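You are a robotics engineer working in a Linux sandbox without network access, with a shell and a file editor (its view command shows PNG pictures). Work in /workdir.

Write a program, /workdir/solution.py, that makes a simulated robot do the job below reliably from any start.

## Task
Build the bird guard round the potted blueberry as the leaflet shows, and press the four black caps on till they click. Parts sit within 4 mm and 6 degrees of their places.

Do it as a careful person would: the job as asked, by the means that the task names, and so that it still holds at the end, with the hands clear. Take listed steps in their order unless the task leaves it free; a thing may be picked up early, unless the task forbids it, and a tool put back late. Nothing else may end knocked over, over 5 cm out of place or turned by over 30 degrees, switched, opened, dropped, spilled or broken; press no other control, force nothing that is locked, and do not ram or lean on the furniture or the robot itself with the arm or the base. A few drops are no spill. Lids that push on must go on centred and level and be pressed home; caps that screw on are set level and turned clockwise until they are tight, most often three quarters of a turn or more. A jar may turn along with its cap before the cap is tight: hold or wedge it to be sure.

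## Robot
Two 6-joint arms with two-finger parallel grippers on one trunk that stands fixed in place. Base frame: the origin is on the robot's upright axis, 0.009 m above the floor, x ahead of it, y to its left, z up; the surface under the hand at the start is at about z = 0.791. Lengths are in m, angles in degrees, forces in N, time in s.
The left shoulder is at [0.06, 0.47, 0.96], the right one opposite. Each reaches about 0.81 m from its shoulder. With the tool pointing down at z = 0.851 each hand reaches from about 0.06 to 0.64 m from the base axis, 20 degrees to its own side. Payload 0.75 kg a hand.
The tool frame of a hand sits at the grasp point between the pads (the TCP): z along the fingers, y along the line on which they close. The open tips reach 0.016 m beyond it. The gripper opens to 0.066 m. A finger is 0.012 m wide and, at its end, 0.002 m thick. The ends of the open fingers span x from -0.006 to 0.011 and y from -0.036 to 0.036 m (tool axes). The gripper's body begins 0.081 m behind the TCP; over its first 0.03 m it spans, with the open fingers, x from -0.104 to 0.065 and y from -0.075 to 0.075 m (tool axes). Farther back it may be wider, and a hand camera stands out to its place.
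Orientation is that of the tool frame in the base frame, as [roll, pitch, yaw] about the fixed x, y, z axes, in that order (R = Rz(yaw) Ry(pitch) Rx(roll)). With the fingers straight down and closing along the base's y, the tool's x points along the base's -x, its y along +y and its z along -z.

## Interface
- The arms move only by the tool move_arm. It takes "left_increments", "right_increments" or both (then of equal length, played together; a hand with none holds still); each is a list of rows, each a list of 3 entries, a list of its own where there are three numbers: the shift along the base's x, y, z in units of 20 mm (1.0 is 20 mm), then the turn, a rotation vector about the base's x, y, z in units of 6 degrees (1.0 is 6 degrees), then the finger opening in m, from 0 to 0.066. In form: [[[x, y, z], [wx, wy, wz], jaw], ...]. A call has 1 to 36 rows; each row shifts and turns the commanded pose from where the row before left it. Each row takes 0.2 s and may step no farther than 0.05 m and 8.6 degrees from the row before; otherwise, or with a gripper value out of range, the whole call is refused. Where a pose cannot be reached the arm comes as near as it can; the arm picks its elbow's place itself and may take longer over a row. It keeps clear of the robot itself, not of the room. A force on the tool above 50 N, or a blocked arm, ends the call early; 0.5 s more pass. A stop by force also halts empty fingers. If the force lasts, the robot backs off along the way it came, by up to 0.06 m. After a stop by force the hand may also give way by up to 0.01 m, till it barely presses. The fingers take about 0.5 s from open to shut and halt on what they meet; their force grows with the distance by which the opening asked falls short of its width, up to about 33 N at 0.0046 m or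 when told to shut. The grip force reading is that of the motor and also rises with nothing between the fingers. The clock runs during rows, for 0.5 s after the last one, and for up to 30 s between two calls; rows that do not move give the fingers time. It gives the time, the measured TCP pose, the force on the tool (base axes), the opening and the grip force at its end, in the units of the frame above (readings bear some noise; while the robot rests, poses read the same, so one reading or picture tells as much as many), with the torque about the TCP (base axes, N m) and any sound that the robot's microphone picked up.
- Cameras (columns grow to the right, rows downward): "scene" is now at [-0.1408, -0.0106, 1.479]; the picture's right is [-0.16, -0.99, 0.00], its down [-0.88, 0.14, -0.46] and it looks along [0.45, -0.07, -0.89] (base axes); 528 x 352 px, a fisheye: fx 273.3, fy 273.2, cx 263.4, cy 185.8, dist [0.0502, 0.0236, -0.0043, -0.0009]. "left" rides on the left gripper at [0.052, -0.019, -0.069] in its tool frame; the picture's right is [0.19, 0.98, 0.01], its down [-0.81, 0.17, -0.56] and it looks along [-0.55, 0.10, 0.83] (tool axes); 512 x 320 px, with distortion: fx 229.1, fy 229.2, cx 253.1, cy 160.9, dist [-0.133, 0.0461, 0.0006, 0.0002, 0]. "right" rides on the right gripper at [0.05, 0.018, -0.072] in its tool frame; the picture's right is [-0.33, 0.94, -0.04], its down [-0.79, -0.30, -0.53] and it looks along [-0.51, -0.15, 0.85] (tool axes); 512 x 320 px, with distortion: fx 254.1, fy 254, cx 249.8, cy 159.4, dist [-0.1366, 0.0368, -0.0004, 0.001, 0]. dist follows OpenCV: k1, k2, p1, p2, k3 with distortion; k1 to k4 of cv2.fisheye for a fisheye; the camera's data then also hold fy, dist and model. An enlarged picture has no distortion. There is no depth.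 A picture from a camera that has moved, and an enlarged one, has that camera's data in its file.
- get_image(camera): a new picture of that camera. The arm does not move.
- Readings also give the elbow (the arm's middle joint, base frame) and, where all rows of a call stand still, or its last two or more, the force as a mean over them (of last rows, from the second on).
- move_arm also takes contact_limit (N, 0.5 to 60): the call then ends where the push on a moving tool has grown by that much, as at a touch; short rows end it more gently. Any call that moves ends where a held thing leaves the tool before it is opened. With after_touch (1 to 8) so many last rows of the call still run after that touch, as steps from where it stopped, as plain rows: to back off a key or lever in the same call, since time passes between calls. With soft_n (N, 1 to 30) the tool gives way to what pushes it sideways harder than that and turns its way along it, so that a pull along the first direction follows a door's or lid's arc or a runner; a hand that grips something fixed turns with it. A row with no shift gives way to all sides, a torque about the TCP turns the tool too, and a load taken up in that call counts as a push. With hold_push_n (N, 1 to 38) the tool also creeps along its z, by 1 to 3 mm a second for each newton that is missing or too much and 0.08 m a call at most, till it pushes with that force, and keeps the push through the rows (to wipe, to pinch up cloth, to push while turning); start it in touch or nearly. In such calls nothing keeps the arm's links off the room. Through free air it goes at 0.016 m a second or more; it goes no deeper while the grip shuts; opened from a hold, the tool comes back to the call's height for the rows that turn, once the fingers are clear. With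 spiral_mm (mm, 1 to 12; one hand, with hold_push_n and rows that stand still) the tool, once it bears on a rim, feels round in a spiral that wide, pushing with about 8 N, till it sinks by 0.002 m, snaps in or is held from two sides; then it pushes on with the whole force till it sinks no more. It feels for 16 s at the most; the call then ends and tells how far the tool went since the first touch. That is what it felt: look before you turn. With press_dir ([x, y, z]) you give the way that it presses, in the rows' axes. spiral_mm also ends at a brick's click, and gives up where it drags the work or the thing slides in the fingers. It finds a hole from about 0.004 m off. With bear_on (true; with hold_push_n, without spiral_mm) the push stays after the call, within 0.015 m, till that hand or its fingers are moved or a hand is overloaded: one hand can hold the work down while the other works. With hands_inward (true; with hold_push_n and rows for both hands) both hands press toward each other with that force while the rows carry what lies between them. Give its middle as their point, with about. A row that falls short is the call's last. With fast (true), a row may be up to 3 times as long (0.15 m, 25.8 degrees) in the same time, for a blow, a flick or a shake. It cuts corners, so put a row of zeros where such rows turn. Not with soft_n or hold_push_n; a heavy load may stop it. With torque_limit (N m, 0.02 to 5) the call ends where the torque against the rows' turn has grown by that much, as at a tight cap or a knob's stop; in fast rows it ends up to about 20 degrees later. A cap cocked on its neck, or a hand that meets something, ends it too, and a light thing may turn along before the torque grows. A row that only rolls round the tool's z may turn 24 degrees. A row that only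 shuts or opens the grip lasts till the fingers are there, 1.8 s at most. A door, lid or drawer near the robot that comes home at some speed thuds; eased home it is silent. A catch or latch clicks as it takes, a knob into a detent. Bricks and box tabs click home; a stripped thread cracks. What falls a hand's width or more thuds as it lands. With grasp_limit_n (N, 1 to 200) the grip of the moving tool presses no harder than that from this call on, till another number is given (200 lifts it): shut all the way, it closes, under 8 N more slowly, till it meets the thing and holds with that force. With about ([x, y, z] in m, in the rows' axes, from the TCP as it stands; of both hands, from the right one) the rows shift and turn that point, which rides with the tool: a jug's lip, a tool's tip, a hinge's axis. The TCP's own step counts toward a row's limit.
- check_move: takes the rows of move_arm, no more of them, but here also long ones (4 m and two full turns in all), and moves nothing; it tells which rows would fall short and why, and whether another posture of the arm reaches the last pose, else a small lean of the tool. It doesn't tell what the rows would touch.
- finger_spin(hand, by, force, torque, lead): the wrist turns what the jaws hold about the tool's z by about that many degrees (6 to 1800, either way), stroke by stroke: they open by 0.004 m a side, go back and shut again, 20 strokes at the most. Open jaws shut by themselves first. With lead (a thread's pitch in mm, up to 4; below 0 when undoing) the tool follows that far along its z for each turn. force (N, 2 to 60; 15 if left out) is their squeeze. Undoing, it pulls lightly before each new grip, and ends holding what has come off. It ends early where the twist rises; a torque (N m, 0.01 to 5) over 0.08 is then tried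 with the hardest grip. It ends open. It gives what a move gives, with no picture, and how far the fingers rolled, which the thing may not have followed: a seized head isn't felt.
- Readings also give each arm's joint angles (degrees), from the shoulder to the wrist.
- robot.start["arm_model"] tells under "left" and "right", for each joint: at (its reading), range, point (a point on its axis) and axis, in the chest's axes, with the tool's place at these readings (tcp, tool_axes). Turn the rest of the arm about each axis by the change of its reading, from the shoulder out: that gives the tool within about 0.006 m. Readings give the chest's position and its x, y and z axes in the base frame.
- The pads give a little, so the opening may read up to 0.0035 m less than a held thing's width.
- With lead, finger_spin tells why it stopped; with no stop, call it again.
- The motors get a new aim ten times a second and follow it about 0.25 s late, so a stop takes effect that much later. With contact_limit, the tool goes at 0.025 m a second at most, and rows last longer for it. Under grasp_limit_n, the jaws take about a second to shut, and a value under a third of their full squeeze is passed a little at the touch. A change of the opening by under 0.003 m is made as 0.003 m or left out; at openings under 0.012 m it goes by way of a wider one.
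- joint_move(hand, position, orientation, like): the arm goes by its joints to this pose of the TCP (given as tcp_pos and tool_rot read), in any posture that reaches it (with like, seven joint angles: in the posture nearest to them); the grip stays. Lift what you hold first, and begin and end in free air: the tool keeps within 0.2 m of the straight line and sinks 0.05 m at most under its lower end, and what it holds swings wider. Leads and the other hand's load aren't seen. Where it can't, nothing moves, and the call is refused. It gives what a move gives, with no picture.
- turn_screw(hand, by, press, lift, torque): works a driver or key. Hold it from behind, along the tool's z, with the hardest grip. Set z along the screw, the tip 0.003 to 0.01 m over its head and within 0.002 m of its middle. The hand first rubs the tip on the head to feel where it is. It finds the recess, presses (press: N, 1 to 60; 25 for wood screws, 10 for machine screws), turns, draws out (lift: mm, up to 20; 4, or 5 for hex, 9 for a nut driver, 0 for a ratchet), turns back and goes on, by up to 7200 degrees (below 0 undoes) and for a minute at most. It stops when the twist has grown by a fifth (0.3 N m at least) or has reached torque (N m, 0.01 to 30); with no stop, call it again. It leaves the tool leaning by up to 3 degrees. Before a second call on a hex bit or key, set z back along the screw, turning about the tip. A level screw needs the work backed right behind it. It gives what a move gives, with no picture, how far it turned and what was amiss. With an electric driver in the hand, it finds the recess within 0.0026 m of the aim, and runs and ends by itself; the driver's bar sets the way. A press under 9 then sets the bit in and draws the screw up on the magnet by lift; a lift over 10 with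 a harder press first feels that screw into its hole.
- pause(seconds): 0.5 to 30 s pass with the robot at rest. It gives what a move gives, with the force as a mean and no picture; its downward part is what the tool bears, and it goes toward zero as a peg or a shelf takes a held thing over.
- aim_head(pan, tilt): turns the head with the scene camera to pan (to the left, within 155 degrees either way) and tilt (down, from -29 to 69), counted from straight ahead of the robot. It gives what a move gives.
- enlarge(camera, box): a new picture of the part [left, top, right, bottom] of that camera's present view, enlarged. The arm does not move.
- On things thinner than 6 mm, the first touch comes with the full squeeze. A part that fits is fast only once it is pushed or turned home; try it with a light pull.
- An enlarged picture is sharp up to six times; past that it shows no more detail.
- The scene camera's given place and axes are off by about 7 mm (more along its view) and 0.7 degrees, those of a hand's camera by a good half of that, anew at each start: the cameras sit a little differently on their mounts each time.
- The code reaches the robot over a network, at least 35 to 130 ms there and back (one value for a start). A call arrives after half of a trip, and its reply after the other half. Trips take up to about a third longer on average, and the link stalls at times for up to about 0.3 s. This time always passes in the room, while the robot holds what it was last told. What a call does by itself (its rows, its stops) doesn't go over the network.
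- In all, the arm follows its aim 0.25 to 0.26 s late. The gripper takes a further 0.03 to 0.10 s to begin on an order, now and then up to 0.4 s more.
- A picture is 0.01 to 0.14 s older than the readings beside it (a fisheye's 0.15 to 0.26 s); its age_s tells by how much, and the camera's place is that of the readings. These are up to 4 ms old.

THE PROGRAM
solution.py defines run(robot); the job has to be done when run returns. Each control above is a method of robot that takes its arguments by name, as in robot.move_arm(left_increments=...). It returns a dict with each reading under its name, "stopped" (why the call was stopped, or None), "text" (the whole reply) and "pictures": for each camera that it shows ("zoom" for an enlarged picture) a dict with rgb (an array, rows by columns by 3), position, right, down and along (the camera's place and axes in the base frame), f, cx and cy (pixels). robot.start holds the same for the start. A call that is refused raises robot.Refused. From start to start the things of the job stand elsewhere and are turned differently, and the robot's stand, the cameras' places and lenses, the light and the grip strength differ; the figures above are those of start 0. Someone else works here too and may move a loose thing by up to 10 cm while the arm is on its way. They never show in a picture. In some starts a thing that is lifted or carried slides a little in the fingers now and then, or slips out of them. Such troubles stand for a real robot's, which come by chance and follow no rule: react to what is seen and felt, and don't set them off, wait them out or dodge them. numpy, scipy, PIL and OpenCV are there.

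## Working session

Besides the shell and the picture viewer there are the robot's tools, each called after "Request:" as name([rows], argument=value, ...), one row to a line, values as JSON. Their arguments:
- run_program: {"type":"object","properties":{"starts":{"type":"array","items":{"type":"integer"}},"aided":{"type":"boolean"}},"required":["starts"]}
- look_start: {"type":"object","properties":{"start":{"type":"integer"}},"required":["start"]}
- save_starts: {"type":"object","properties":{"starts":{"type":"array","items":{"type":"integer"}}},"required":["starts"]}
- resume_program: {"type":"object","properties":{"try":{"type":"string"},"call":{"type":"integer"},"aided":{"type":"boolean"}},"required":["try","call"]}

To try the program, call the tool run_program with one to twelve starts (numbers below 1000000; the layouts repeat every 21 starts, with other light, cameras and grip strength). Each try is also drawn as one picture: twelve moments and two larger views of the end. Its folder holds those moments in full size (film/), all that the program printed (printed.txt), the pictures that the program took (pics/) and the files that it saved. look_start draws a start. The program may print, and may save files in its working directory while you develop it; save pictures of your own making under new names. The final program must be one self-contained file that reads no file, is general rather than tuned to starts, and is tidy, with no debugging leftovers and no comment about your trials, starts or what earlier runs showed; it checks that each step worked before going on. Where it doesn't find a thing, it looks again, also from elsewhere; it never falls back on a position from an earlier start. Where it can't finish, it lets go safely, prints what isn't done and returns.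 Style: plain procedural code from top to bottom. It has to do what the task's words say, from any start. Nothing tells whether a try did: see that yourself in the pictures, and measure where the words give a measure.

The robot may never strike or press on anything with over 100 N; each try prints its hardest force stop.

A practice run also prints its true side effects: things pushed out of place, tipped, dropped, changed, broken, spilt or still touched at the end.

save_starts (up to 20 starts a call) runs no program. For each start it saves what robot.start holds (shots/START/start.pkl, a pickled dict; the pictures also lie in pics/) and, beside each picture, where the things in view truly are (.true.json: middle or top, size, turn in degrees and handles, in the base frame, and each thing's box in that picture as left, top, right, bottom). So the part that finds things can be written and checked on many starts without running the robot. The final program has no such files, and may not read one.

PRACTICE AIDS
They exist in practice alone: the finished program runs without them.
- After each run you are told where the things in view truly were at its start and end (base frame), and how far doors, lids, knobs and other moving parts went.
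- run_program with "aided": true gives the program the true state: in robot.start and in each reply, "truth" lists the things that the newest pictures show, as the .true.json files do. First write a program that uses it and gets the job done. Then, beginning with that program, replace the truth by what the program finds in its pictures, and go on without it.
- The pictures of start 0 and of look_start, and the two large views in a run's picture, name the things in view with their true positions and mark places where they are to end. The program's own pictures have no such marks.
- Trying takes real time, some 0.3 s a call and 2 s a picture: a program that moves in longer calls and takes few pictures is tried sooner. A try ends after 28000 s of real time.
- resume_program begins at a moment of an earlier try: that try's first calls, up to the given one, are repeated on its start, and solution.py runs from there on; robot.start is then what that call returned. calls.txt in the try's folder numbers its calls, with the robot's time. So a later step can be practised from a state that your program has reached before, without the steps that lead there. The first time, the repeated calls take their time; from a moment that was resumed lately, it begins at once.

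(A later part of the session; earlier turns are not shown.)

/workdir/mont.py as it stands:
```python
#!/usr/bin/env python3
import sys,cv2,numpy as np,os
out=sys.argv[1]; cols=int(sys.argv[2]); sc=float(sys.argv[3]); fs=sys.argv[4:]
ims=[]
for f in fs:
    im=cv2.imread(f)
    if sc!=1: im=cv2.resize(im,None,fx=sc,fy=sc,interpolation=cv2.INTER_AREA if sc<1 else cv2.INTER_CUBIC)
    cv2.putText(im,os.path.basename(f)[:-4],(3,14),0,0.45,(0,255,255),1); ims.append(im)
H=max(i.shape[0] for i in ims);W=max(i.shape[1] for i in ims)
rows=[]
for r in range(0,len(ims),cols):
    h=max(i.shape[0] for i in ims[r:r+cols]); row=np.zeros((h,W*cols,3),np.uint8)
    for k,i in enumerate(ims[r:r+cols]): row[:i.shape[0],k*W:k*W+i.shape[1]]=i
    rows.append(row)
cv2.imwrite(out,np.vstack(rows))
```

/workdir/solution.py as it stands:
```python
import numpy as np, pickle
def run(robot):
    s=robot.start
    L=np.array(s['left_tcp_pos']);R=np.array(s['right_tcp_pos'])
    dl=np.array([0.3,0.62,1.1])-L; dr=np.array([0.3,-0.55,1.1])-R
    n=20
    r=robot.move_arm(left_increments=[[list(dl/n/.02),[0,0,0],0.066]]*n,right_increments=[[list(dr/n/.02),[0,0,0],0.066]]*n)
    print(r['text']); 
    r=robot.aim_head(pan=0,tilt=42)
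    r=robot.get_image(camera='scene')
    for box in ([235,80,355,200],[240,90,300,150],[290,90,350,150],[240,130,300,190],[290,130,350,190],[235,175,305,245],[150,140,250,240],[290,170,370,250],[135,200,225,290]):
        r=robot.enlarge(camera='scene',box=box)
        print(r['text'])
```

View /workdir/v/a.png

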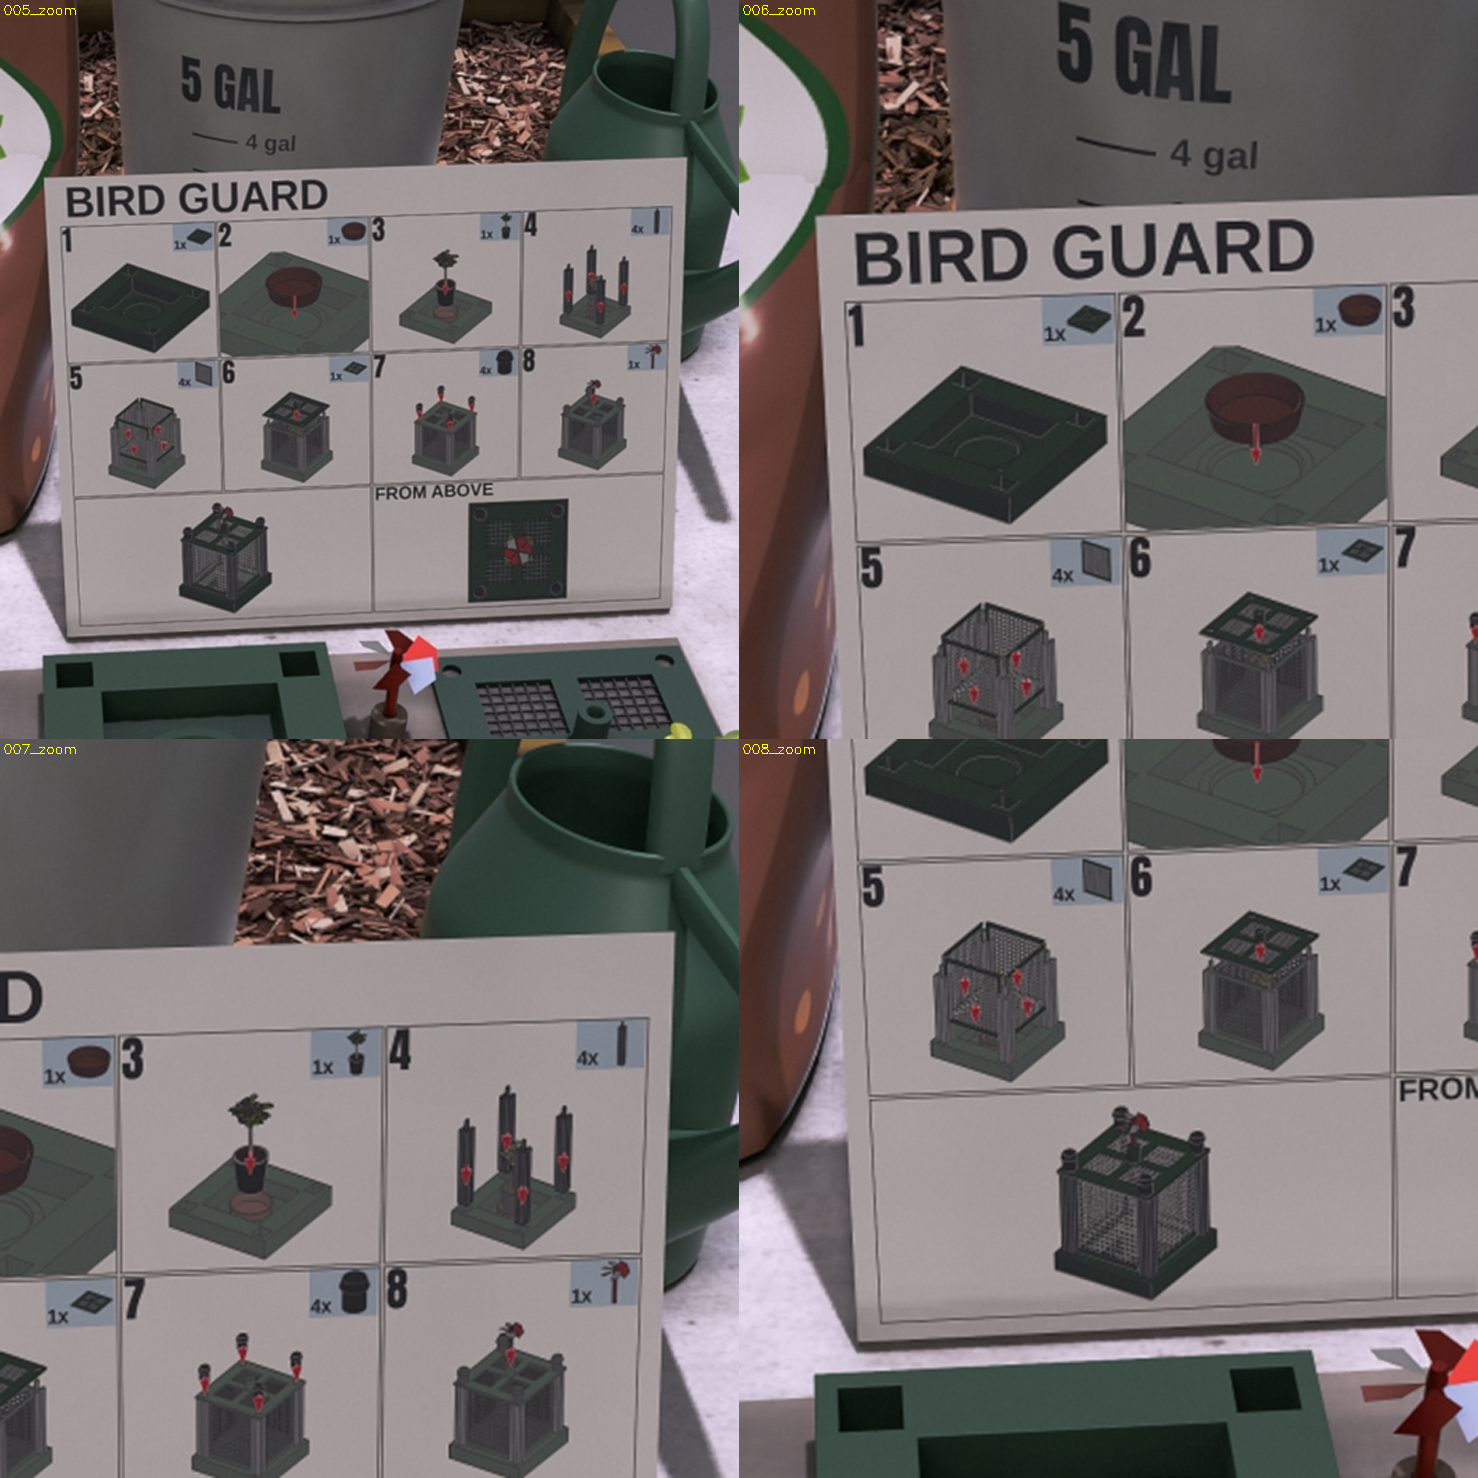

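View /workdir/v/b.png

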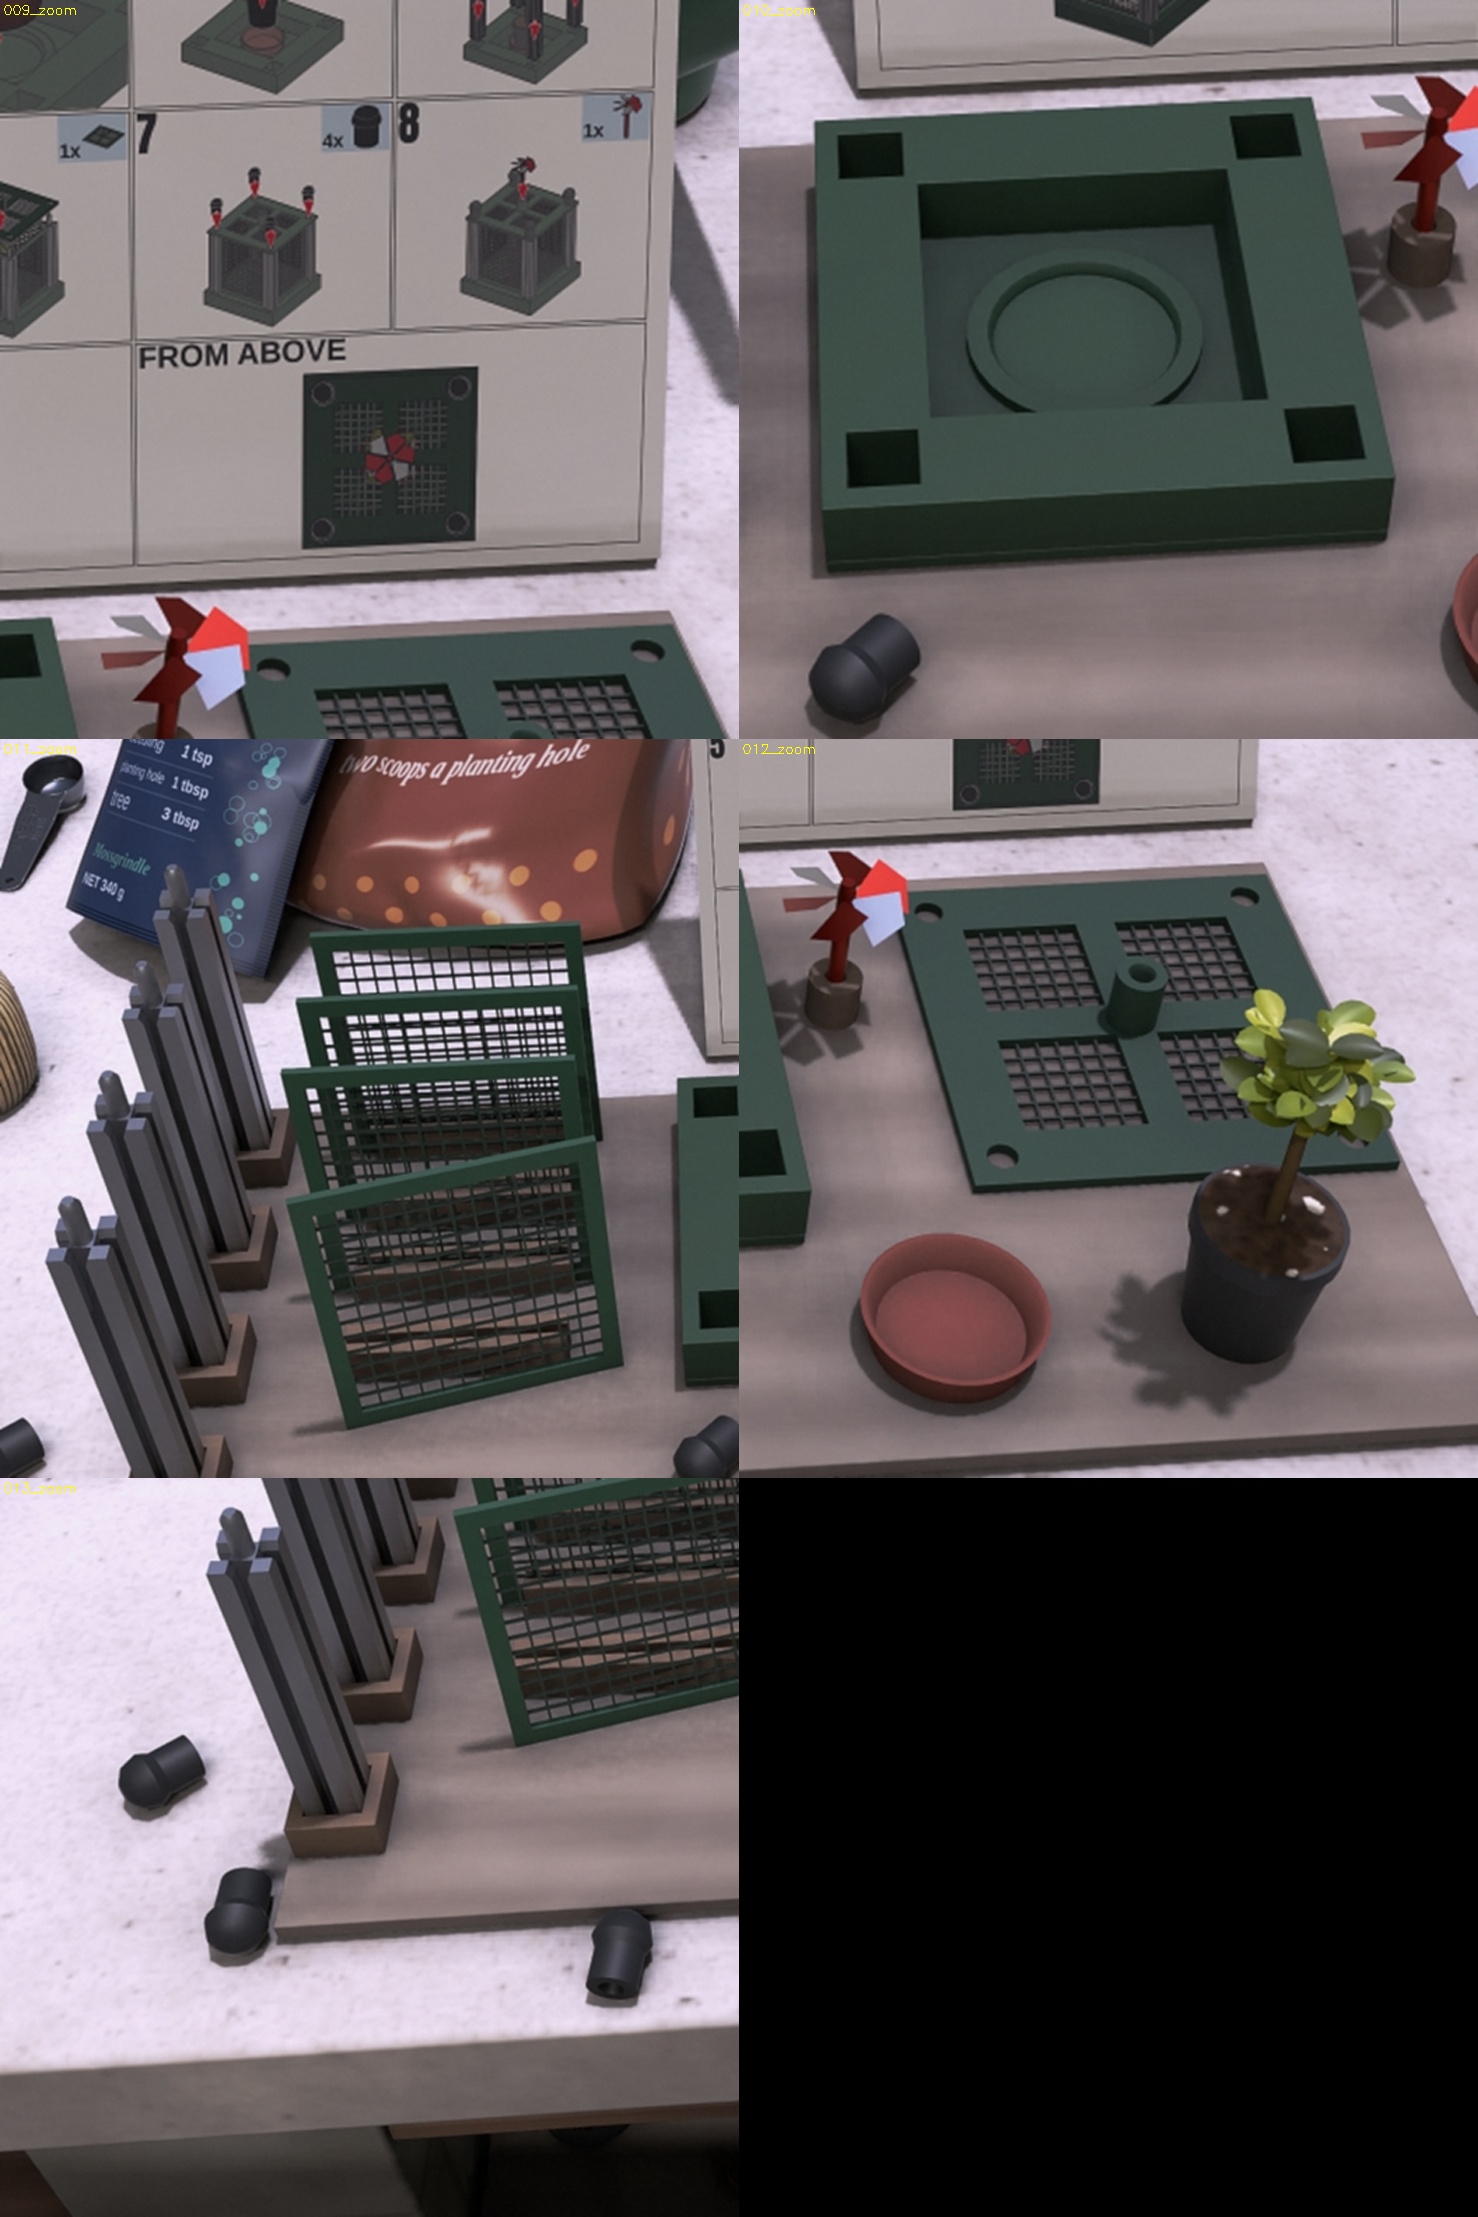

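```bash
cd /workdir
cat > kin.py <<'EOF'
import numpy as np
from scipy.spatial.transform import Rotation as Rot
SIDE={'left':1,'right':-1}
def rot(v): return Rot.from_rotvec(v).as_matrix()
def rv(R): return Rot.from_matrix(R).as_rotvec()
def Rx(a): return rot([np.radians(a),0,0])
def Ry(a): return rot([0,np.radians(a),0])
def Rz(a): return rot([0,0,np.radians(a)])
def pose(R,p):
    T=np.eye(4);T[:3,:3]=R;T[:3,3]=p;return T
E=np.array([[0,0,1.],[0,1,0],[-1,0,0]])
def fk(h,q):
    s=-SIDE[h]; p=np.array([0.06,0.47*SIDE[h],0.96])
    R=Rz(s*q[0])@Ry(q[1]); p=p+R@[0.06,0,0.3]
    R=R@Ry(q[2]-90); p=p+R@[0.3,0,0]
    R=R@Rx(s*q[3])@Ry(q[4])@Rx(s*q[5]); p=p+R@[0.1997,0,0]
    return pose(R@E,p)
LO=np.array([-175,-104,13,-175,-105,-175.]);HI=np.array([175,70,178,175,126,175.])
def ik(h,T):
    s=-SIDE[h]; w=T[:3,3]-0.1997*T[:3,2]-[0.06,0.47*SIDE[h],0.96]
    a=np.hypot(.06,.3);b=.3;d=np.linalg.norm(w)
    if d>a+b: return []
    az=np.degrees(np.arctan2(w[1],w[0])); el=np.degrees(np.arctan2(w[2],np.hypot(w[0],w[1])))
    off=np.degrees(np.arctan2(.06,.3))
    q2=90-el-np.degrees(np.arccos((a*a+d*d-b*b)/(2*a*d)))-off
    q3=180-np.degrees(np.arccos((a*a+b*b-d*d)/(2*a*b)))+off
    M=(Rz(az)@Ry(q2+q3-90)).T@T[:3,:3]@E.T
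    out=[]
    for f in (1,-1):
        q5=f*np.degrees(np.arccos(np.clip(M[0,0],-1,1)))
        q4=np.degrees(np.arctan2(f*M[1,0],-f*M[2,0])); q6=np.degrees(np.arctan2(f*M[0,1],f*M[0,2]))
        q=np.array([s*az,q2,q3,s*q4,q5,s*q6])
        if (q>=LO).all() and (q<=HI).all(): out.append(q)
    return out
def read(r,h): return pose(Rot.from_euler('xyz',r[h+'_tool_rot'],degrees=True).as_matrix(),r[h+'_tcp_pos'])
def joints(r,h): return np.delete(np.array(r[h+'_joint angles'],float),2)
def tool(head,tilt,roll=0):
    "tilt from straight down toward heading; roll 0: camera underneath"
    return Rz(head)@Ry(-tilt)@np.diag([-1,1,-1.])@Rz(roll)
EOF
python3 -c "
from kin import *
import pickle,os,json
np.set_printoptions(precision=4,suppress=True,linewidth=150)
for s in range(20):
    if not os.path.exists(f'shots/{s}/start.pkl'): continue
    d=pickle.load(open(f'shots/{s}/start.pkl','rb'))
    if s<2:
      for h in SIDE:
        T=read(d,h);F=fk(h,joints(d,h)); print(h,(T-F)[:3,3],np.degrees(rv(T[:3,:3].T@F[:3,:3])),ik(h,T)[0]-joints(d,h))
    T={}
    for c in ['scene','right','left']:
        for t in json.load(open(f'shots/{s}/pics/000_{c}.true.json'))['things']:
            T[(t['name'],tuple(t['centre']))]=t
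    sc=[t for t in T.values() if t['name']=='bird scarer']
    po=[t for t in T.values() if t['name']=='grooved post']
    k=po[0]['size'][2]/0.191
    if not sc: print(s,'no scarer');continue
    sc=sc[0];y=sc['yaw']+90; b=np.array(sc['centre'])+Rz(y)@[-0.033*k,0.122*k,0]; b[2]=sc['foot_top_z'][0]
    print(s,'base',b,'yaw',y,'k %.3f'%k,d['arm_model']['left']['point'][1],d['arm_model']['right']['point'][1],d['chest position'],d['left_tcp_pos'],d['right_tcp_pos'])
    print('    ',' '.join('%s(%.0f,%.0f,%d)'%(t['name'].split()[-1][:4],*(1000*Rz(-y)@(np.array(t['centre'])-b)/k)[:2],t['yaw']-y) for kk,t in sorted(T.items()) if t['name']!='bird scarer'))
"
```

```text
left [-0.0004 -0.0002  0.0002] [0.0671 0.0877 0.0874] [-0.0514 -0.1384  0.1358  0.0328 -0.1026  0.0406]
right [-0.0001 -0.0002  0.0002] [ 0.0286  0.0686 -0.0096] [ 0.0248 -0.0952  0.103  -0.0464 -0.066   0.0281]
0 base [ 0.5366 -0.0156  0.803 ] yaw 4.0 k 1.000 [0.06, 0.47, 0.0] [0.06, -0.47, 0.0] [-0.0001, 0.0, 0.96] [0.2655, 0.7706, 1.0902] [0.2819, -0.0605, 1.0494]
     post(-138,314,90) post(-67,314,90) post(4,314,90) post(75,314,90) sauc(-136,-137,-90) pane(-85,184,-77) pane(-17,197,-90) pane(32,197,-90) pane(81,197,-90) roof(14,-245,-90) cap(-211,192,-128) cap(-183,350,-58) cap(-139,81,-103) cap(-108,401,-109) blue(-138,-245,-90)
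left [-0.0003  0.0007  0.0003] [ 0.0568  0.0833 -0.0023] [-0.0177 -0.1434  0.1059 -0.0919 -0.0071 -0.0343]
right [-0.0001 -0.0007 -0.0003] [-0.1201 -0.0022 -0.0151] [-0.0052 -0.1172  0.2644 -0.0687 -0.0476 -0.0035]
1 base [0.5051 0.0024 0.809 ] yaw 5.0 k 1.031 [0.06, 0.47, 0.0] [0.06, -0.47, 0.0] [0.0001, 0.0002, 0.9601] [0.3624, 0.2987, 1.1035] [0.3477, -0.0544, 1.0322]
     post(-135,317,90) post(-64,316,90) post(7,315,90) post(78,315,-184) boar(-38,2,-90) sauc(-138,-135,-90) pane(-64,199,-90) pane(-18,199,-90) pane(35,198,-90) pane(80,198,-90) roof(13,-245,-90) cap(-206,55,-147) cap(-177,292,-165) cap(-150,136,142) blue(-140,-243,-90)
2 base [ 0.4503 -0.1327  0.811 ] yaw 1.0 k 1.016 [0.06, 0.47, 0.0] [0.06, -0.47, 0.0] [-0.0001, -0.0, 0.9599] [0.3214, 0.1468, 1.0337] [0.3239, -0.1396, 1.0334]
     post(-135,314,-3) post(-65,314,90) post(6,314,-91) post(77,313,90) sauc(-137,-136,-90) pane(-63,198,-90) pane(-15,197,-90) pane(35,197,-90) pane(84,197,-90) roof(14,-245,-90) cap(-204,221,-122) cap(-176,388,-100) cap(-121,352,-48) cap(-114,188,39) blue(-138,-244,-90)
3 base [ 0.5624 -0.0322  0.803 ] yaw 5.0 k 1.026 [0.06, 0.47, 0.0] [0.06, -0.47, 0.0] [-0.0, -0.0, 0.9601] [0.2564, 0.7724, 1.0863] [0.2852, -0.0402, 1.0597]
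     post(-139,314,90) post(-68,314,90) post(3,315,90) post(74,315,90) sauc(-137,-137,-90) pane(-66,197,-90) pane(-16,197,-90) pane(33,197,-90) pane(82,205,-90) roof(14,-246,-90) cap(-204,154,-153) cap(-139,253,153) cap(-116,368,147) blue(-138,-245,-90) pot(-160,736,26)
4 base [0.527 0.025 0.815] yaw 0.0 k 1.000 [0.06, 0.47, 0.0] [0.06, -0.47, 0.0] [0.0, -0.0001, 0.96] [0.3878, 0.4524, 1.1208] [0.2877, -0.0202, 1.0351]
     post(-139,314,90) post(-68,315,-86) post(3,315,90) post(74,315,90) base(0,0,-90) boar(-38,0,-90) sauc(-137,-138,-90) pane(-70,197,-90) pane(-21,197,-90) pane(28,198,-90) pane(77,198,-90) roof(15,-246,-90) cap(-97,362,175) cap(-71,382,-64) blue(-138,-246,-90)
5 base [ 0.5261 -0.0637  0.819 ] yaw -5.0 k 1.031 [0.06, 0.47, 0.0] [0.06, -0.47, 0.0] [-0.0, 0.0001, 0.96] [0.3025, 0.74, 1.0339] [0.3274, -0.1303, 1.043]
     post(-137,314,-92) post(-67,314,90) post(4,313,90) post(75,314,178) sauc(-137,-137,-90) pane(-66,196,-90) pane(-16,197,-90) pane(32,197,-90) pane(79,197,-90) roof(15,-245,-90) cap(-216,-89,-103) cap(-216,103,151) cap(-177,228,88) cap(-135,163,-24) blue(-167,-306,-123)
6 base [ 0.4923 -0.0429  0.815 ] yaw -2.0 k 1.000 [0.06, 0.47, 0.0] [0.06, -0.47, 0.0] [-0.0001, -0.0001, 0.96] [0.3877, 0.3236, 1.1053] [0.3447, -0.0716, 1.0349]
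     post(-138,314,0) post(-67,315,90) post(4,315,90) post(75,315,90) base(-0,1,-90) sauc(-137,-136,-90) pane(-65,198,-90) pane(-19,197,-90) pane(33,198,-90) pane(80,198,-90) roof(14,-245,-90) cap(-96,373,176) cap(-38,386,142) cap(127,347,-131) blue(-138,-244,-90)
7 base [0.4765 0.0053 0.809 ] yaw -2.0 k 1.026 [0.06, 0.47, 0.0] [0.06, -0.47, 0.0] [-0.0001, -0.0001, 0.96] [0.2695, 0.2305, 1.1458] [0.3479, -0.0554, 1.0313]
     post(-133,315,90) post(-63,314,93) post(8,314,-90) post(78,313,90) sauc(-136,-135,-90) pane(-65,197,-90) pane(-15,197,-90) pane(34,197,-90) pane(82,197,-90) roof(14,-245,-90) cap(-218,139,-133) cap(-214,301,110) cap(140,262,-67) cap(205,188,-89) blue(-173,-321,115)
9 base [0.5145 0.0135 0.816 ] yaw 4.0 k 1.026 [0.06, 0.47, 0.0] [0.06, -0.47, 0.0] [0.0, -0.0001, 0.96] [0.3757, 0.3091, 1.0776] [0.2885, -0.0079, 1.038]
     post(-140,314,90) post(-68,315,90) post(2,315,90) post(73,316,93) sauc(-138,-137,-90) pane(-71,197,-90) pane(-22,197,-90) pane(27,198,-90) pane(77,198,-90) roof(15,-245,-90) cap(-217,277,157) cap(-212,128,137) cap(-217,-120,130) cap(-159,32,80) blue(-139,-245,-90)
12 base [ 0.4836 -0.0951  0.818 ] yaw -5.0 k 1.052 [0.06, 0.47, 0.0] [0.06, -0.47, 0.0] [0.0, -0.0, 0.9601] [0.3721, 0.2659, 1.0852] [0.2794, -0.0696, 1.0743]
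     post(-138,313,87) post(-67,314,90) post(3,314,90) post(74,314,90) sauc(-136,-137,-90) pane(-69,196,-90) pane(-17,197,-90) pane(29,197,-90) pane(78,197,-90) roof(15,-246,-90) cap(-208,99,-151) cap(-177,223,34) cap(-173,292,106) cap(-139,111,163) blue(-138,-245,-90)
13 base [ 0.5024 -0.0918  0.808 ] yaw -6.0 k 0.979 [0.06, 0.47, 0.0] [0.06, -0.47, 0.0] [-0.0001, 0.0001, 0.96] [0.3137, 0.7307, 1.0717] [0.326, -0.133, 1.028]
     post(-140,315,90) post(-69,315,90) post(2,315,90) post(73,316,90) base(-1,1,-90) sauc(-138,-137,-90) pane(-66,197,-90) pane(-18,197,-90) pane(32,198,-90) pane(80,198,-90) roof(14,-245,-90) cap(-213,259,-106) cap(-112,141,165) cap(-103,372,106) blue(-139,-325,-53)
14 base [ 0.5395 -0.1091  0.821 ] yaw 0.0 k 1.016 [0.06, 0.47, 0.0] [0.06, -0.47, 0.0] [-0.0, 0.0001, 0.9601] [0.3211, 0.1478, 1.0425] [0.3271, -0.1319, 1.0425]
     post(-135,315,90) post(-64,314,90) post(6,314,90) post(77,314,90) sauc(-137,-135,-90) pane(-63,198,-90) pane(-14,197,-90) pane(35,197,-90) pane(83,197,-90) roof(13,-244,-90) cap(-222,133,72) cap(-153,144,65) cap(-145,370,106) cap(139,233,103) blue(-139,-243,-90)
15 base [ 0.444 -0.094  0.803] yaw -1.0 k 1.037 [0.06, 0.47, 0.0] [0.06, -0.47, 0.0] [-0.0, -0.0, 0.96] [0.3207, 0.7217, 1.0183] [0.327, -0.1319, 1.027]
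     post(-139,313,90) post(-68,314,90) post(3,315,90) post(74,315,87) sauc(-137,-137,-90) pane(-70,197,-90) pane(-22,197,-90) pane(32,197,-90) pane(81,197,-90) roof(15,-245,-90) cap(-214,39,115) cap(-178,117,58) cap(-116,123,80) cap(81,380,-129) blue(-143,-307,-118)
16 base [ 0.5254 -0.0308  0.81  ] yaw -6.0 k 0.979 [0.06, 0.47, 0.0] [0.06, -0.47, 0.0] [-0.0002, 0.0, 0.9599] [0.2625, 0.7708, 1.0747] [0.3457, -0.0699, 1.0281]
     cap(-146,633,90) post(-135,315,90) post(-64,315,-93) post(7,315,181) post(78,314,90) sauc(-137,-136,-90) pane(-63,198,-90) pane(-15,197,-90) pane(34,198,-90) pane(82,197,-90) roof(13,-245,-90) cap(-219,62,175) cap(-224,256,140) cap(-155,370,174) blue(-148,-322,22)
18 base [ 0.4869 -0.0866  0.818 ] yaw 1.0 k 1.000 [0.06, 0.47, 0.0] [0.06, -0.47, 0.0] [0.0, 0.0001, 0.9599] [0.3623, 0.2084, 1.0392] [0.3365, -0.1027, 1.0387]
     post(-141,313,90) post(-70,314,90) post(1,315,90) post(72,314,90) sauc(-183,119,49) pane(-68,197,-90) pane(-19,197,-90) pane(30,197,-90) pane(76,197,-90) roof(15,-245,-90) cap(-216,34,-159) cap(-184,322,-99) cap(-83,396,114) cap(129,163,71) blue(-138,-246,-90)
19 base [0.4863 0.0038 0.82  ] yaw -1.0 k 1.026 [0.06, 0.47, 0.0] [0.06, -0.47, 0.0] [-0.0001, 0.0, 0.96] [0.3156, 0.2737, 1.1179] [0.2819, -0.0612, 1.0425]
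     post(-136,315,90) post(-66,315,90) post(5,315,176) post(76,314,90) boar(-37,2,-90) sauc(-137,-136,-90) pane(-64,198,-90) pane(-15,198,-90) pane(33,198,-90) pane(83,198,-90) roof(15,-244,-90) cap(-214,-1,178) cap(-178,71,113) cap(138,278,60) blue(-156,-312,-130)
```

Request:
save_starts(starts=[21,22,23,42])

```text
shots/21: start.pkl, pics/000_scene.true.json, pics/000_right.true.json, pics/000_left.true.json
shots/22: start.pkl, pics/000_scene.true.json, pics/000_right.true.json, pics/000_left.true.json
shots/23: start.pkl, pics/000_scene.true.json, pics/000_right.true.json, pics/000_left.true.json
shots/42: start.pkl, pics/000_scene.true.json, pics/000_right.true.json, pics/000_left.true.json
```

```bash
cd /workdir && cat > lay.py <<'EOF'
from kin import *
import pickle,os,json,sys
np.set_printoptions(precision=3,suppress=True,linewidth=150)
for s in map(int,sys.argv[1:]):
    if not os.path.exists(f'shots/{s}/start.pkl'): continue
    T={}
    for c in ['scene','right','left']:
        for t in json.load(open(f'shots/{s}/pics/000_{c}.true.json'))['things']:
            T[(t['name'],tuple(t['centre']))]=t
    sc=[t for t in T.values() if t['name']=='bird scarer']
    po=[t for t in T.values() if t['name']=='grooved post']
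    k=po[0]['size'][2]/0.191
    if not sc: print(s,'no scarer');continue
    sc=sc[0];y=sc['yaw']+90; b=np.array(sc['centre'])+Rz(y)@[-0.033*k,0.122*k,0]; b[2]=sc['foot_top_z'][0]
    print(s,'base',b,'yaw',y,'k %.3f'%k,' '.join('%s(%.0f,%.0f,%d%s)'%(t['name'].split()[-1][:4],*(1000*Rz(-y)@(np.array(t['centre'])-b)/k)[:2],t['yaw']-y,',t%d'%t['tilt'] if t['tilt'] not in (0,1,2,83,84) else '') for kk,t in sorted(T.items()) if t['name'] not in('bird scarer',)))
EOF
python3 lay.py 21 22 23 42
```

```text
21 base [ 0.537 -0.017  0.803] yaw 4.0 k 1.000 post(-138,314,90) post(-67,315,90) post(4,315,90) post(75,315,90) sauc(-136,-136,-90) pane(-85,185,-77,t3) pane(-20,197,-90) pane(29,198,-90) pane(78,198,-90) roof(14,-245,-90) cap(-210,194,-126) cap(-181,352,-59) cap(-139,82,-103) cap(-106,400,-109) blue(-138,-244,-90)
22 base [0.505 0.002 0.809] yaw 5.0 k 1.031 post(-135,317,90) post(-64,316,90) post(7,315,90) post(78,315,-184) sauc(-138,-135,-90) pane(-64,199,-90) pane(-14,198,-90) pane(36,198,-90) pane(84,198,-90) roof(13,-245,-90) cap(-206,55,-147) cap(-177,292,-165) cap(-150,136,142) cap(184,125,-185) blue(-140,-243,-90)
23 base [ 0.45  -0.133  0.811] yaw 1.0 k 1.016 post(-135,314,-3) post(-65,314,90) post(6,314,-91) post(77,313,90) sauc(-137,-136,-90) pane(-68,197,-90) pane(-19,197,-90) pane(35,197,-90) pane(80,197,-90) roof(14,-245,-90) cap(-205,213,-123) cap(-189,362,60) cap(-120,352,-52) cap(-114,188,39) blue(-138,-244,-90)
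42 base [ 0.537 -0.017  0.803] yaw 4.0 k 1.000 post(-138,314,90) post(-67,315,90) post(4,315,90) post(75,315,90) sauc(-136,-136,-90) pane(-85,185,-77,t3) pane(-16,197,-90) pane(33,198,-90) pane(82,197,-90) roof(14,-245,-90) cap(-208,193,-127) cap(-182,351,-59) cap(-139,82,-103) cap(-105,404,-31) blue(-138,-244,-90)
```

Request:
save_starts(starts=[24,25,26,27,28,30,33,34,35,36,37,39,40,43,44,45,46,47,48,49])

```text
shots/24: start.pkl, pics/000_scene.true.json, pics/000_right.true.json, pics/000_left.true.json
shots/25: start.pkl, pics/000_scene.true.json, pics/000_right.true.json, pics/000_left.true.json
start 26: the simulator could not run this start; take another
shots/27: start.pkl, pics/000_scene.true.json, pics/000_right.true.json, pics/000_left.true.json
start 28: the simulator could not run this start; take another
shots/30: start.pkl, pics/000_scene.true.json, pics/000_right.true.json, pics/000_left.true.json
shots/33: start.pkl, pics/000_scene.true.json, pics/000_right.true.json, pics/000_left.true.json
shots/34: start.pkl, pics/000_scene.true.json, pics/000_right.true.json, pics/000_left.true.json
shots/35: start.pkl, pics/000_scene.true.json, pics/000_right.true.json, pics/000_left.true.json
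shots/36: start.pkl, pics/000_scene.true.json, pics/000_right.true.json, pics/000_left.true.json
shots/37: start.pkl, pics/000_scene.true.json, pics/000_right.true.json, pics/000_left.true.json
shots/39: start.pkl, pics/000_scene.true.json, pics/000_right.true.json, pics/000_left.true.json
shots/40: start.pkl, pics/000_scene.true.json, pics/000_right.true.json, pics/000_left.true.json
shots/43: start.pkl, pics/000_scene.true.json, pics/000_right.true.json, pics/000_left.true.json
shots/44: start.pkl, pics/000_scene.true.json, pics/000_right.true.json, pics/000_left.true.json
shots/45: start.pkl, pics/000_scene.true.json, pics/000_right.true.json, pics/000_left.true.json
shots/46: start.pkl, pics/000_scene.true.json, pics/000_right.true.json, pics/000_left.true.json
start 47: the simulator could not run this start; take another
shots/48: start.pkl, pics/000_scene.true.json, pics/000_right.true.json, pics/000_left.true.json
shots/49: start.pkl, pics/000_scene.true.json, pics/000_right.true.json, pics/000_left.true.json
```

```bash
cd /workdir && cat > exp1.py <<'EOF'
import pickle,time,os,sys
np.set_printoptions(precision=4,suppress=True,linewidth=170)
def run(robot):
    print(os.getcwd(), os.listdir('.')[:10])
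    st={'r':robot.start}; cmd={h:read(robot.start,h) for h in SIDE}; log=[]
    def path(h,Ts,jaw=0.066,**kw):
        rows=[]
        for T in Ts:
            d=T[:3,3]-cmd[h][:3,3]; w=np.degrees(rv(T[:3,:3]@cmd[h][:3,:3].T))
            n=int(max(np.linalg.norm(d)/0.03,np.linalg.norm(w)/7))+1
            rows+=[[list(d/n/.02),list(w/n/6),jaw]]*n; cmd[h]=T
        for i in range(0,len(rows),36):
            r=robot.move_arm(**{h+'_increments':rows[i:i+36]},**kw); st['r']=r
            x=[l for l in r['text'].split('\n') if 'reach' in l or 'stop' in l or 'sound' in l]
            if x: print(x)
        M=read(r,h); print(h,r['t'],'err',1000*(M-cmd[h])[:3,3],np.degrees(rv(M[:3,:3]@cmd[h][:3,:3].T)).round(1),'q',joints(r,h),r[h+'_wrist_force'],r['stopped'])
    def jm(h,T,jaw=0.066):
        q0=joints(st['r'],h); Q=ik(h,T)
        if not Q: print('no ik'); return False
        q=min(Q,key=lambda q:np.abs(q-q0).sum()); n=int(np.abs(q-q0).max()/5)+1
        path(h,[fk(h,q0+(q-q0)*(i+1)/n) for i in range(n)],jaw); print('    want',q.round(1)); return True
    def proj(c,p):
        d=np.array(p)-c['position']; v=np.array([d@c['right'],d@c['down'],d@c['along']])
        th=np.arctan2(np.hypot(*v[:2]),v[2]);k=c['dist']; td=th*(1+k[0]*th**2+k[1]*th**4+k[2]*th**6+k[3]*th**8)
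        return np.array([c['cx'],c['cy']])+c['f']*td*v[:2]/np.hypot(*v[:2])
    def keep(tag,r):
        for k,p in r['pictures'].items(): log.append(dict(tag=tag,cam=k,pic=p,state={a:b for a,b in st['r'].items() if a not in('pictures','text')},truth=r.get('truth')))
    def zoom(tag,p,w=42):
        u=proj(sc,p); t=time.time(); r=robot.enlarge(camera='scene',box=[int(u[0]-w),int(u[1]-w),int(u[0]+w),int(u[1]+w)]); keep(tag,r); return r
    for h in SIDE: path(h,[pose(tool(0,0),[0.3,0.55*SIDE[h],1.1])])
    robot.aim_head(pan=0,tilt=45)
    t=time.time();r=robot.get_image(camera='scene'); print('pic time',time.time()-t,r.keys()); sc=r['pictures']['scene']; keep('wide',r)
    for tag,p in dict(base=[.527,.025,.83],p0=[.388,.339,.91],p1=[.459,.34,.91],p3=[.6,.34,.91],pan=[.52,.222,.89],sau=[.39,-.113,.824],pot=[.39,-.221,.88],roof=[.542,-.221,.83],sca=[.56,-.097,.85],cap=[.44,.4,.81]).items(): zoom(tag,p)
    for h in SIDE:
        s=SIDE[h]
        for i,(hd,ti,ro,p) in enumerate([(-45,20,0,[.35,.2,1.1]),(-45,10,0,[.38,.12,1.06]),(-80,20,0,[.42,.1,1.06]),(-10,20,0,[.36,.05,1.06]),(-45,45,80,[.42,.08,1.08]),(-45,60,160,[.44,.08,1.08]),(-80,60,170,[.48,.08,1.06]),(-80,80,170,[.48,.08,1.06]),(-45,45,0,[.4,.1,1.08]),(-45,45,-80,[.42,.08,1.08]),(-45,60,-160,[.44,.08,1.08]),(0,60,-180,[.46,.03,1.06]),(0,80,-180,[.46,.03,1.06]),(-45,45,0,[.4,.1,1.08])]):
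            T=pose(tool(hd*s,ti,ro*s),[p[0],p[1]*s,p[2]])
            if not jm(h,T,0.066 if i%2 else 0.023): continue
            keep(f'{h}{i}',robot.get_image(camera=h))
            zoom(f'{h}{i}s',T[:3,3]-0.06*T[:3,2],65)
        jm(h,pose(tool(0,0),[0.3,0.55*SIDE[h],1.1]))
    pickle.dump(log,open('log.pkl','wb'))
EOF
cat kin.py exp1.py > solution.py
```

```text
(no output)
```

Request:
run_program(starts=[4], aided=true)

```text
start 4: the program ran to its end; ended at 128 s after 110 calls; force stops 0; side effects: none; picture: runs/007_start4/film.png
truly, at the start (base frame, m): grooved post middle [0.601, 0.34, 0.91], turned 90.0 degrees; mesh panel middle [0.604, 0.223, 0.886], turned -90.0 degrees; grooved post middle [0.53, 0.34, 0.91], turned 90.0 degrees; mesh panel middle [0.555, 0.223, 0.886], turned -90.0 degrees; grooved post middle [0.459, 0.34, 0.91], turned -86.0 degrees; mesh panel middle [0.506, 0.222, 0.886], turned -90.0 degrees; grooved post middle [0.388, 0.339, 0.91], turned 90.0 degrees; mesh panel middle [0.457, 0.222, 0.886], turned -90.0 degrees; little saucer middle [0.39, -0.113, 0.824], turned -90.0 degrees; potted blueberry middle [0.389, -0.221, 0.89], turned -90.0 degrees; mesh roof middle [0.542, -0.221, 0.831], turned -90.0 degrees; bird scarer middle [0.56, -0.097, 0.852], turned -90.0 degrees; post cap middle [0.456, 0.407, 0.814], turned -64.0 degrees; post cap middle [0.43, 0.387, 0.814], turned 175.0 degrees; guard board middle [0.489, 0.025, 0.819], turned -90.0 degrees; guard base middle [0.527, 0.025, 0.831], turned -90.0 degrees
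truly, at the end (base frame, m): grooved post middle [0.601, 0.34, 0.91], turned 90.0 degrees; mesh panel middle [0.604, 0.223, 0.886], turned -90.0 degrees; grooved post middle [0.53, 0.34, 0.91], turned 90.0 degrees; mesh panel middle [0.555, 0.223, 0.886], turned -90.0 degrees; grooved post middle [0.459, 0.34, 0.91], turned -86.0 degrees; mesh panel middle [0.506, 0.222, 0.886], turned -90.0 degrees; grooved post middle [0.388, 0.339, 0.91], turned 90.0 degrees; mesh panel middle [0.457, 0.222, 0.886], turned -90.0 degrees; little saucer middle [0.39, -0.113, 0.824], turned -90.0 degrees; potted blueberry middle [0.389, -0.221, 0.89], turned -90.0 degrees; mesh roof middle [0.542, -0.221, 0.831], turned -90.0 degrees; bird scarer middle [0.56, -0.097, 0.852], turned -90.0 degrees; post cap middle [0.66, 0.245, 0.815], turned -146.0 degrees; guard board middle [0.489, 0.025, 0.819], turned -90.0 degrees; sown clay pot middle [0.501, -0.502, 0.848], turned -128.0 degrees; small spray bottle trigger middle [0.642, -0.488, 0.983], turned to -0.0 degrees (shut 0.0, open 20.0)
truly, parts that move: small spray bottle trigger turns from 0 (shut) to 20 (open) degrees: -0 at the start, -0 to -0 on the way, -0 at the end
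'right hand out of reach, approached as far as the arm can: row 9 (row 9: the arm is stretched; short by 0.002 m and 5.0 degrees)']
right 110.1 err [125.7  38.3 135.7] [-104.1  -49.8   69. ] q [  54.3   42.1   14.3  -45.6   78.8 -116.1] [-0.7, -1.5, 1.2] None
    want [48.4  0.7 96.5 -3.9 37.8  5.4]
['right hand out of reach, approached as far as the arm can: row 6 (row 6: the arm is stretched; short by 0.013 m and 7.0 degrees)']
['right hand out of reach, approached as far as the arm can: row 5 (row 5: the arm is stretched; short by 0.003 m and 5.0 degrees)']
right 113.6 err [132.8  27.3 134.3] [ 91.3  23.7 -88.8] q [  52.4   44.7   13.   -45.6   71.4 -136.4] [4.4, 4.9, -1.9] None
    want [48.1  6.  89.8 -3.5 39.2 84.9]
['right hand out of reach, approached as far as the arm can: row 1 (row 1: the arm is stretched; short by 0.009 m and 6.0 degrees)']
['right hand out of reach, approached as far as the arm can: row 2 (row 2: the arm is stretched; short by 0.002 m and 5.0 degrees)']
['right hand out of reach, approached as far as the arm can: row 3 (row 3: the arm is stretched; short by 0.002 m and 5.0 degrees)']
right 116.7 err [103.   19.1 126.6] [ 27.9  10.6 -55.6] q [  52.2   42.6   15.2  -42.6   75.4 -126.8] [6.2, 7.7, 0.0] None
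    want [ 46.1   4.1 100.4  -3.5  15.5 163.9]
['right hand out of reach, approached as far as the arm can: row 1 (row 1: the arm is stretched; short by 0.015 m and 6.0 degrees)']
right 117.6 err [ 80.8 -32.2 153. ] [12.  -2.2 -2. ] q [  52.3   41.6   16.1  -43.    75.  -126. ] [2.0, 2.8, 1.4] None
    want [ 62.7  28.8  67.7 -59.6  63.2 -98.3]
['right hand out of reach, approached as far as the arm can: row 1 (row 1: the arm is stretched; short by 0.025 m and 2.0 degrees)']
right 119.1 err [ 80.8 -31.7 151.5] [12.5 18.1 -0.1] q [  52.3   42.9   13.6  -42.6   76.1 -126.6] [2.5, 3.1, 0.3] None
    want [ 65.2  29.7  79.1 -88.   63.4 -74. ]
['right hand out of reach, approached as far as the arm can: row 1 (row 1: the arm is stretched; short by 0.027 m and 4.0 degrees)']
right 120.5 err [143.3  39.5 124.5] [-108.4  -52.6   78.1] q [  52.1   43.1   14.4  -42.3   75.8 -126.6] [5.6, 6.8, -1.7] None
    want [48.4  0.7 96.5 -3.9 37.8  5.4]
['right hand out of reach, approached as far as the arm can: row 3 (row 3: the arm is stretched; short by 0.013 m and 7.0 degrees)']
right 127.7 err [ -5.4 280.5  51.8] [-38.1  16.2  70.1] q [ 57.5   5.3  74.3 -33.2 124.7 -29. ] [8.4, 10.9, 4.7] None
    want [-18.4 -19.7 102.6   0.   97.1 -18.4]
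```

```bash
cd /workdir; ls runs/007_start4; head -42 runs/007_start4/printed.txt | cut -c1-220; P=runs/007_start4/pics; ./mont.py v/a.png 4 0.8 $(ls $P/*.png | sed -n 15,34p)
```

```text
calls.txt
film
film.png
log.pkl
pics
printed.txt
solution.py
/workdir/runs/007_start4 ['.link', 'solution.py', 'printed.txt', 'pics']
left 1.6 err [0.2 0.6 1. ] [-0.2  0.3 -0.2] q [-18.7 -19.3 102.    0.1  97.7 -18.9] [7.6, 2.2, 5.2] None
right 5.8 err [-1.8  2.5  5. ] [ 1.2  0.2 -0.1] q [-18.9 -19.6 101.5   1.1  98.7 -18.7] [-6.9, 1.8, -7.3] None
pic time 0.6875400543212891 dict_keys(['stopped', 'text', 'taken', 'truth', 'pictures'])
left 12.0 err [-2.5  3.1 -2.4] [ 0.2  0.5 -0.1] q [42.3 -6.3 92.2  1.2 74.6 -3. ] [-6.4, 6.4, -4.0] None
    want [42.5 -5.9 91.5  0.9 74.4 -2.6]
left 13.8 err [-1.9  3.1 -1.8] [-0.1 -0.  -0. ] q [47.6 15.2 70.7 -0.4 84.   2.6] [-8.6, 10.0, -5.7] None
    want [47.8 16.1 69.2 -0.5 84.8  2.8]
left 16.3 err [-2.7  1.5 -4. ] [ 0.4  0.9 -0. ] q [ 40.9  20.9  64.3  12.9  80.3 -39.5] [-10.1, 9.3, -3.8] None
    want [ 41.   20.8  63.7  12.6  79.9 -39.5]
left 20.6 err [-2.2  1.5 -3.7] [ 0.7  0.1 -0.4] q [ 60.5  22.8  61.4 -15.5  83.6  50.1] [-7.5, 13.2, -6.0] None
    want [ 60.3  22.9  60.5 -15.4  83.8  50.3]
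left 26.6 err [  0.5  -1.3 -13.8] [ 1.3  1.9 -0.9] q [ 47.7   7.6  89.4  -1.5  40.3 -77.2] [9.0, -10.7, 2.7] None
    want [ 48.1   6.   89.8  -3.5  39.2 -75.1]
left 30.6 err [ -0.3  -2.5 -13. ] [ 2.1  2.2 -0.3] q [  46.2    5.6   99.2   -2.1   18.2 -157.4] [8.7, -10.4, 1.5] None
    want [  46.1    4.1  100.4   -3.5   15.5 -156.1]
['left hand out of reach, approached as far as the arm can: row 8 (row 8: joint 6 at its end (1 is at the shoulder); short by 0.009 m and 3.0 degrees)']
left 32.9 err [21.2 -5.9 63.1] [-14.   -5.9  38.7] q [  42.     9.6   94.1   -8.     1.5 -160.2] [-7.7, 6.2, -0.4] None
    want [  29.4   19.    83.3 -119.   -49.9  -70.6]
["left hand out of reach, approached as far as the arm can: row 1 (row 1: the arm can't take that pose from this posture; short by 0.009 m and 6.0 degrees)"]
left 34.4 err [21.2 -5.9 63. ] [ 3.7  4.2 38.6] q [  42.     9.6   94.1   -6.7    1.5 -161.4] [-7.5, 7.2, -2.4] None
    want [  27.    20.3   94.4  -83.4  -52.4 -103.7]
["left hand out of reach, approached as far as the arm can: row 1 (row 1: the arm can't take that pose from this posture; short by 0.01 m and 6.0 degrees)"]
left 37.2 err [ 95.  -22.5  29. ] [ 96.3 -87.9 -79.9] q [ 45.8   9.7  93.5 -56.8  13.1 -98.1] [1.1, 0.9, -4.6] None
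    want [48.4  0.7 96.5 -3.9 37.8  5.4]
['left hand out of reach, approached as far as the arm can: row 5 (row 5: joint 6 at its end (1 is at the shoulder); short by 0.006 m and 7.0 degrees)']
left 43.8 err [ 27.9 -16.7  30.3] [ 80.2 -50.5 -87.9] q [ 54.   17.3  67.3 -25.5  60.7 -27.3] [-8.1, 11.2, -7.4] None
    want [48.1  6.  89.8 -3.5 39.2 84.9]
left 56.5 err [ 32.2 -20.1  19.8] [ 76.2 -63.5 -82.4] q [44.3 18.5 66.6  2.2 54.  29.8] [12.3, -12.7, 5.4] None
    want [ 46.1   4.1 100.4  -3.5  15.5 163.9]
['left hand out of reach, approached as far as the arm can: row 10 (row 10: joint 6 at its end (1 is at the shoulder); short by 0.001 m and 3.0 degrees)']
left 67.0 err [38.1  7.2 22.6] [ 19.6   4.9 -43.6] q [  48.7   22.    68.9  -19.2   42.  -175.5] [-9.4, 11.2, -4.5] None
    want [ 62.7  28.8  67.7 -59.6  63.2 -98.3]
['left hand out of reach, approached as far as the arm can: row 1 (row 1: joint 6 at its end (1 is at the shoulder); short by 0.007 m and 6.0 degrees)']
left 68.5 err [38.3  7.2 23. ] [ 27.4  23.6 -39.7] q [  48.8   22.1   68.8  -19.7   42.  -175.3] [-5.4, 5.9, -0.8] None
    want [ 65.2  29.7  79.1 -88.   63.4 -74. ]
['left hand out of reach, approached as far as the arm can: row 1 (row 1: joint 6 at its end (1 is at the shoulder); short by 0.006 m and 6.0 degrees)']
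left 72.1 err [ 79.1 -51.5 -12.9] [  84.2  -64.7 -107.6] q [  49.3   21.6   68.8  -16.1   50.2 -137.1] [8.2, -9.6, -0.2] None
    want [48.4  0.7 96.5 -3.9 37.8  5.4]
['left hand out of reach, approached as far as the arm can: row 6 (row 6: joint 6 at its end (1 is at the shoulder); short by 0.004 m and 4.0 degrees)']
left 80.8 err [  -8.5 -252.4   -3.8] [  25.4   13.1 -100.3] q [ 51.7  -7.8  95.5 -22.6 103.5 -53.6] [7.3, -7.3, 3.6] None
    want [-18.4 -19.7 102.6  -0.   97.1 -18.4]
```

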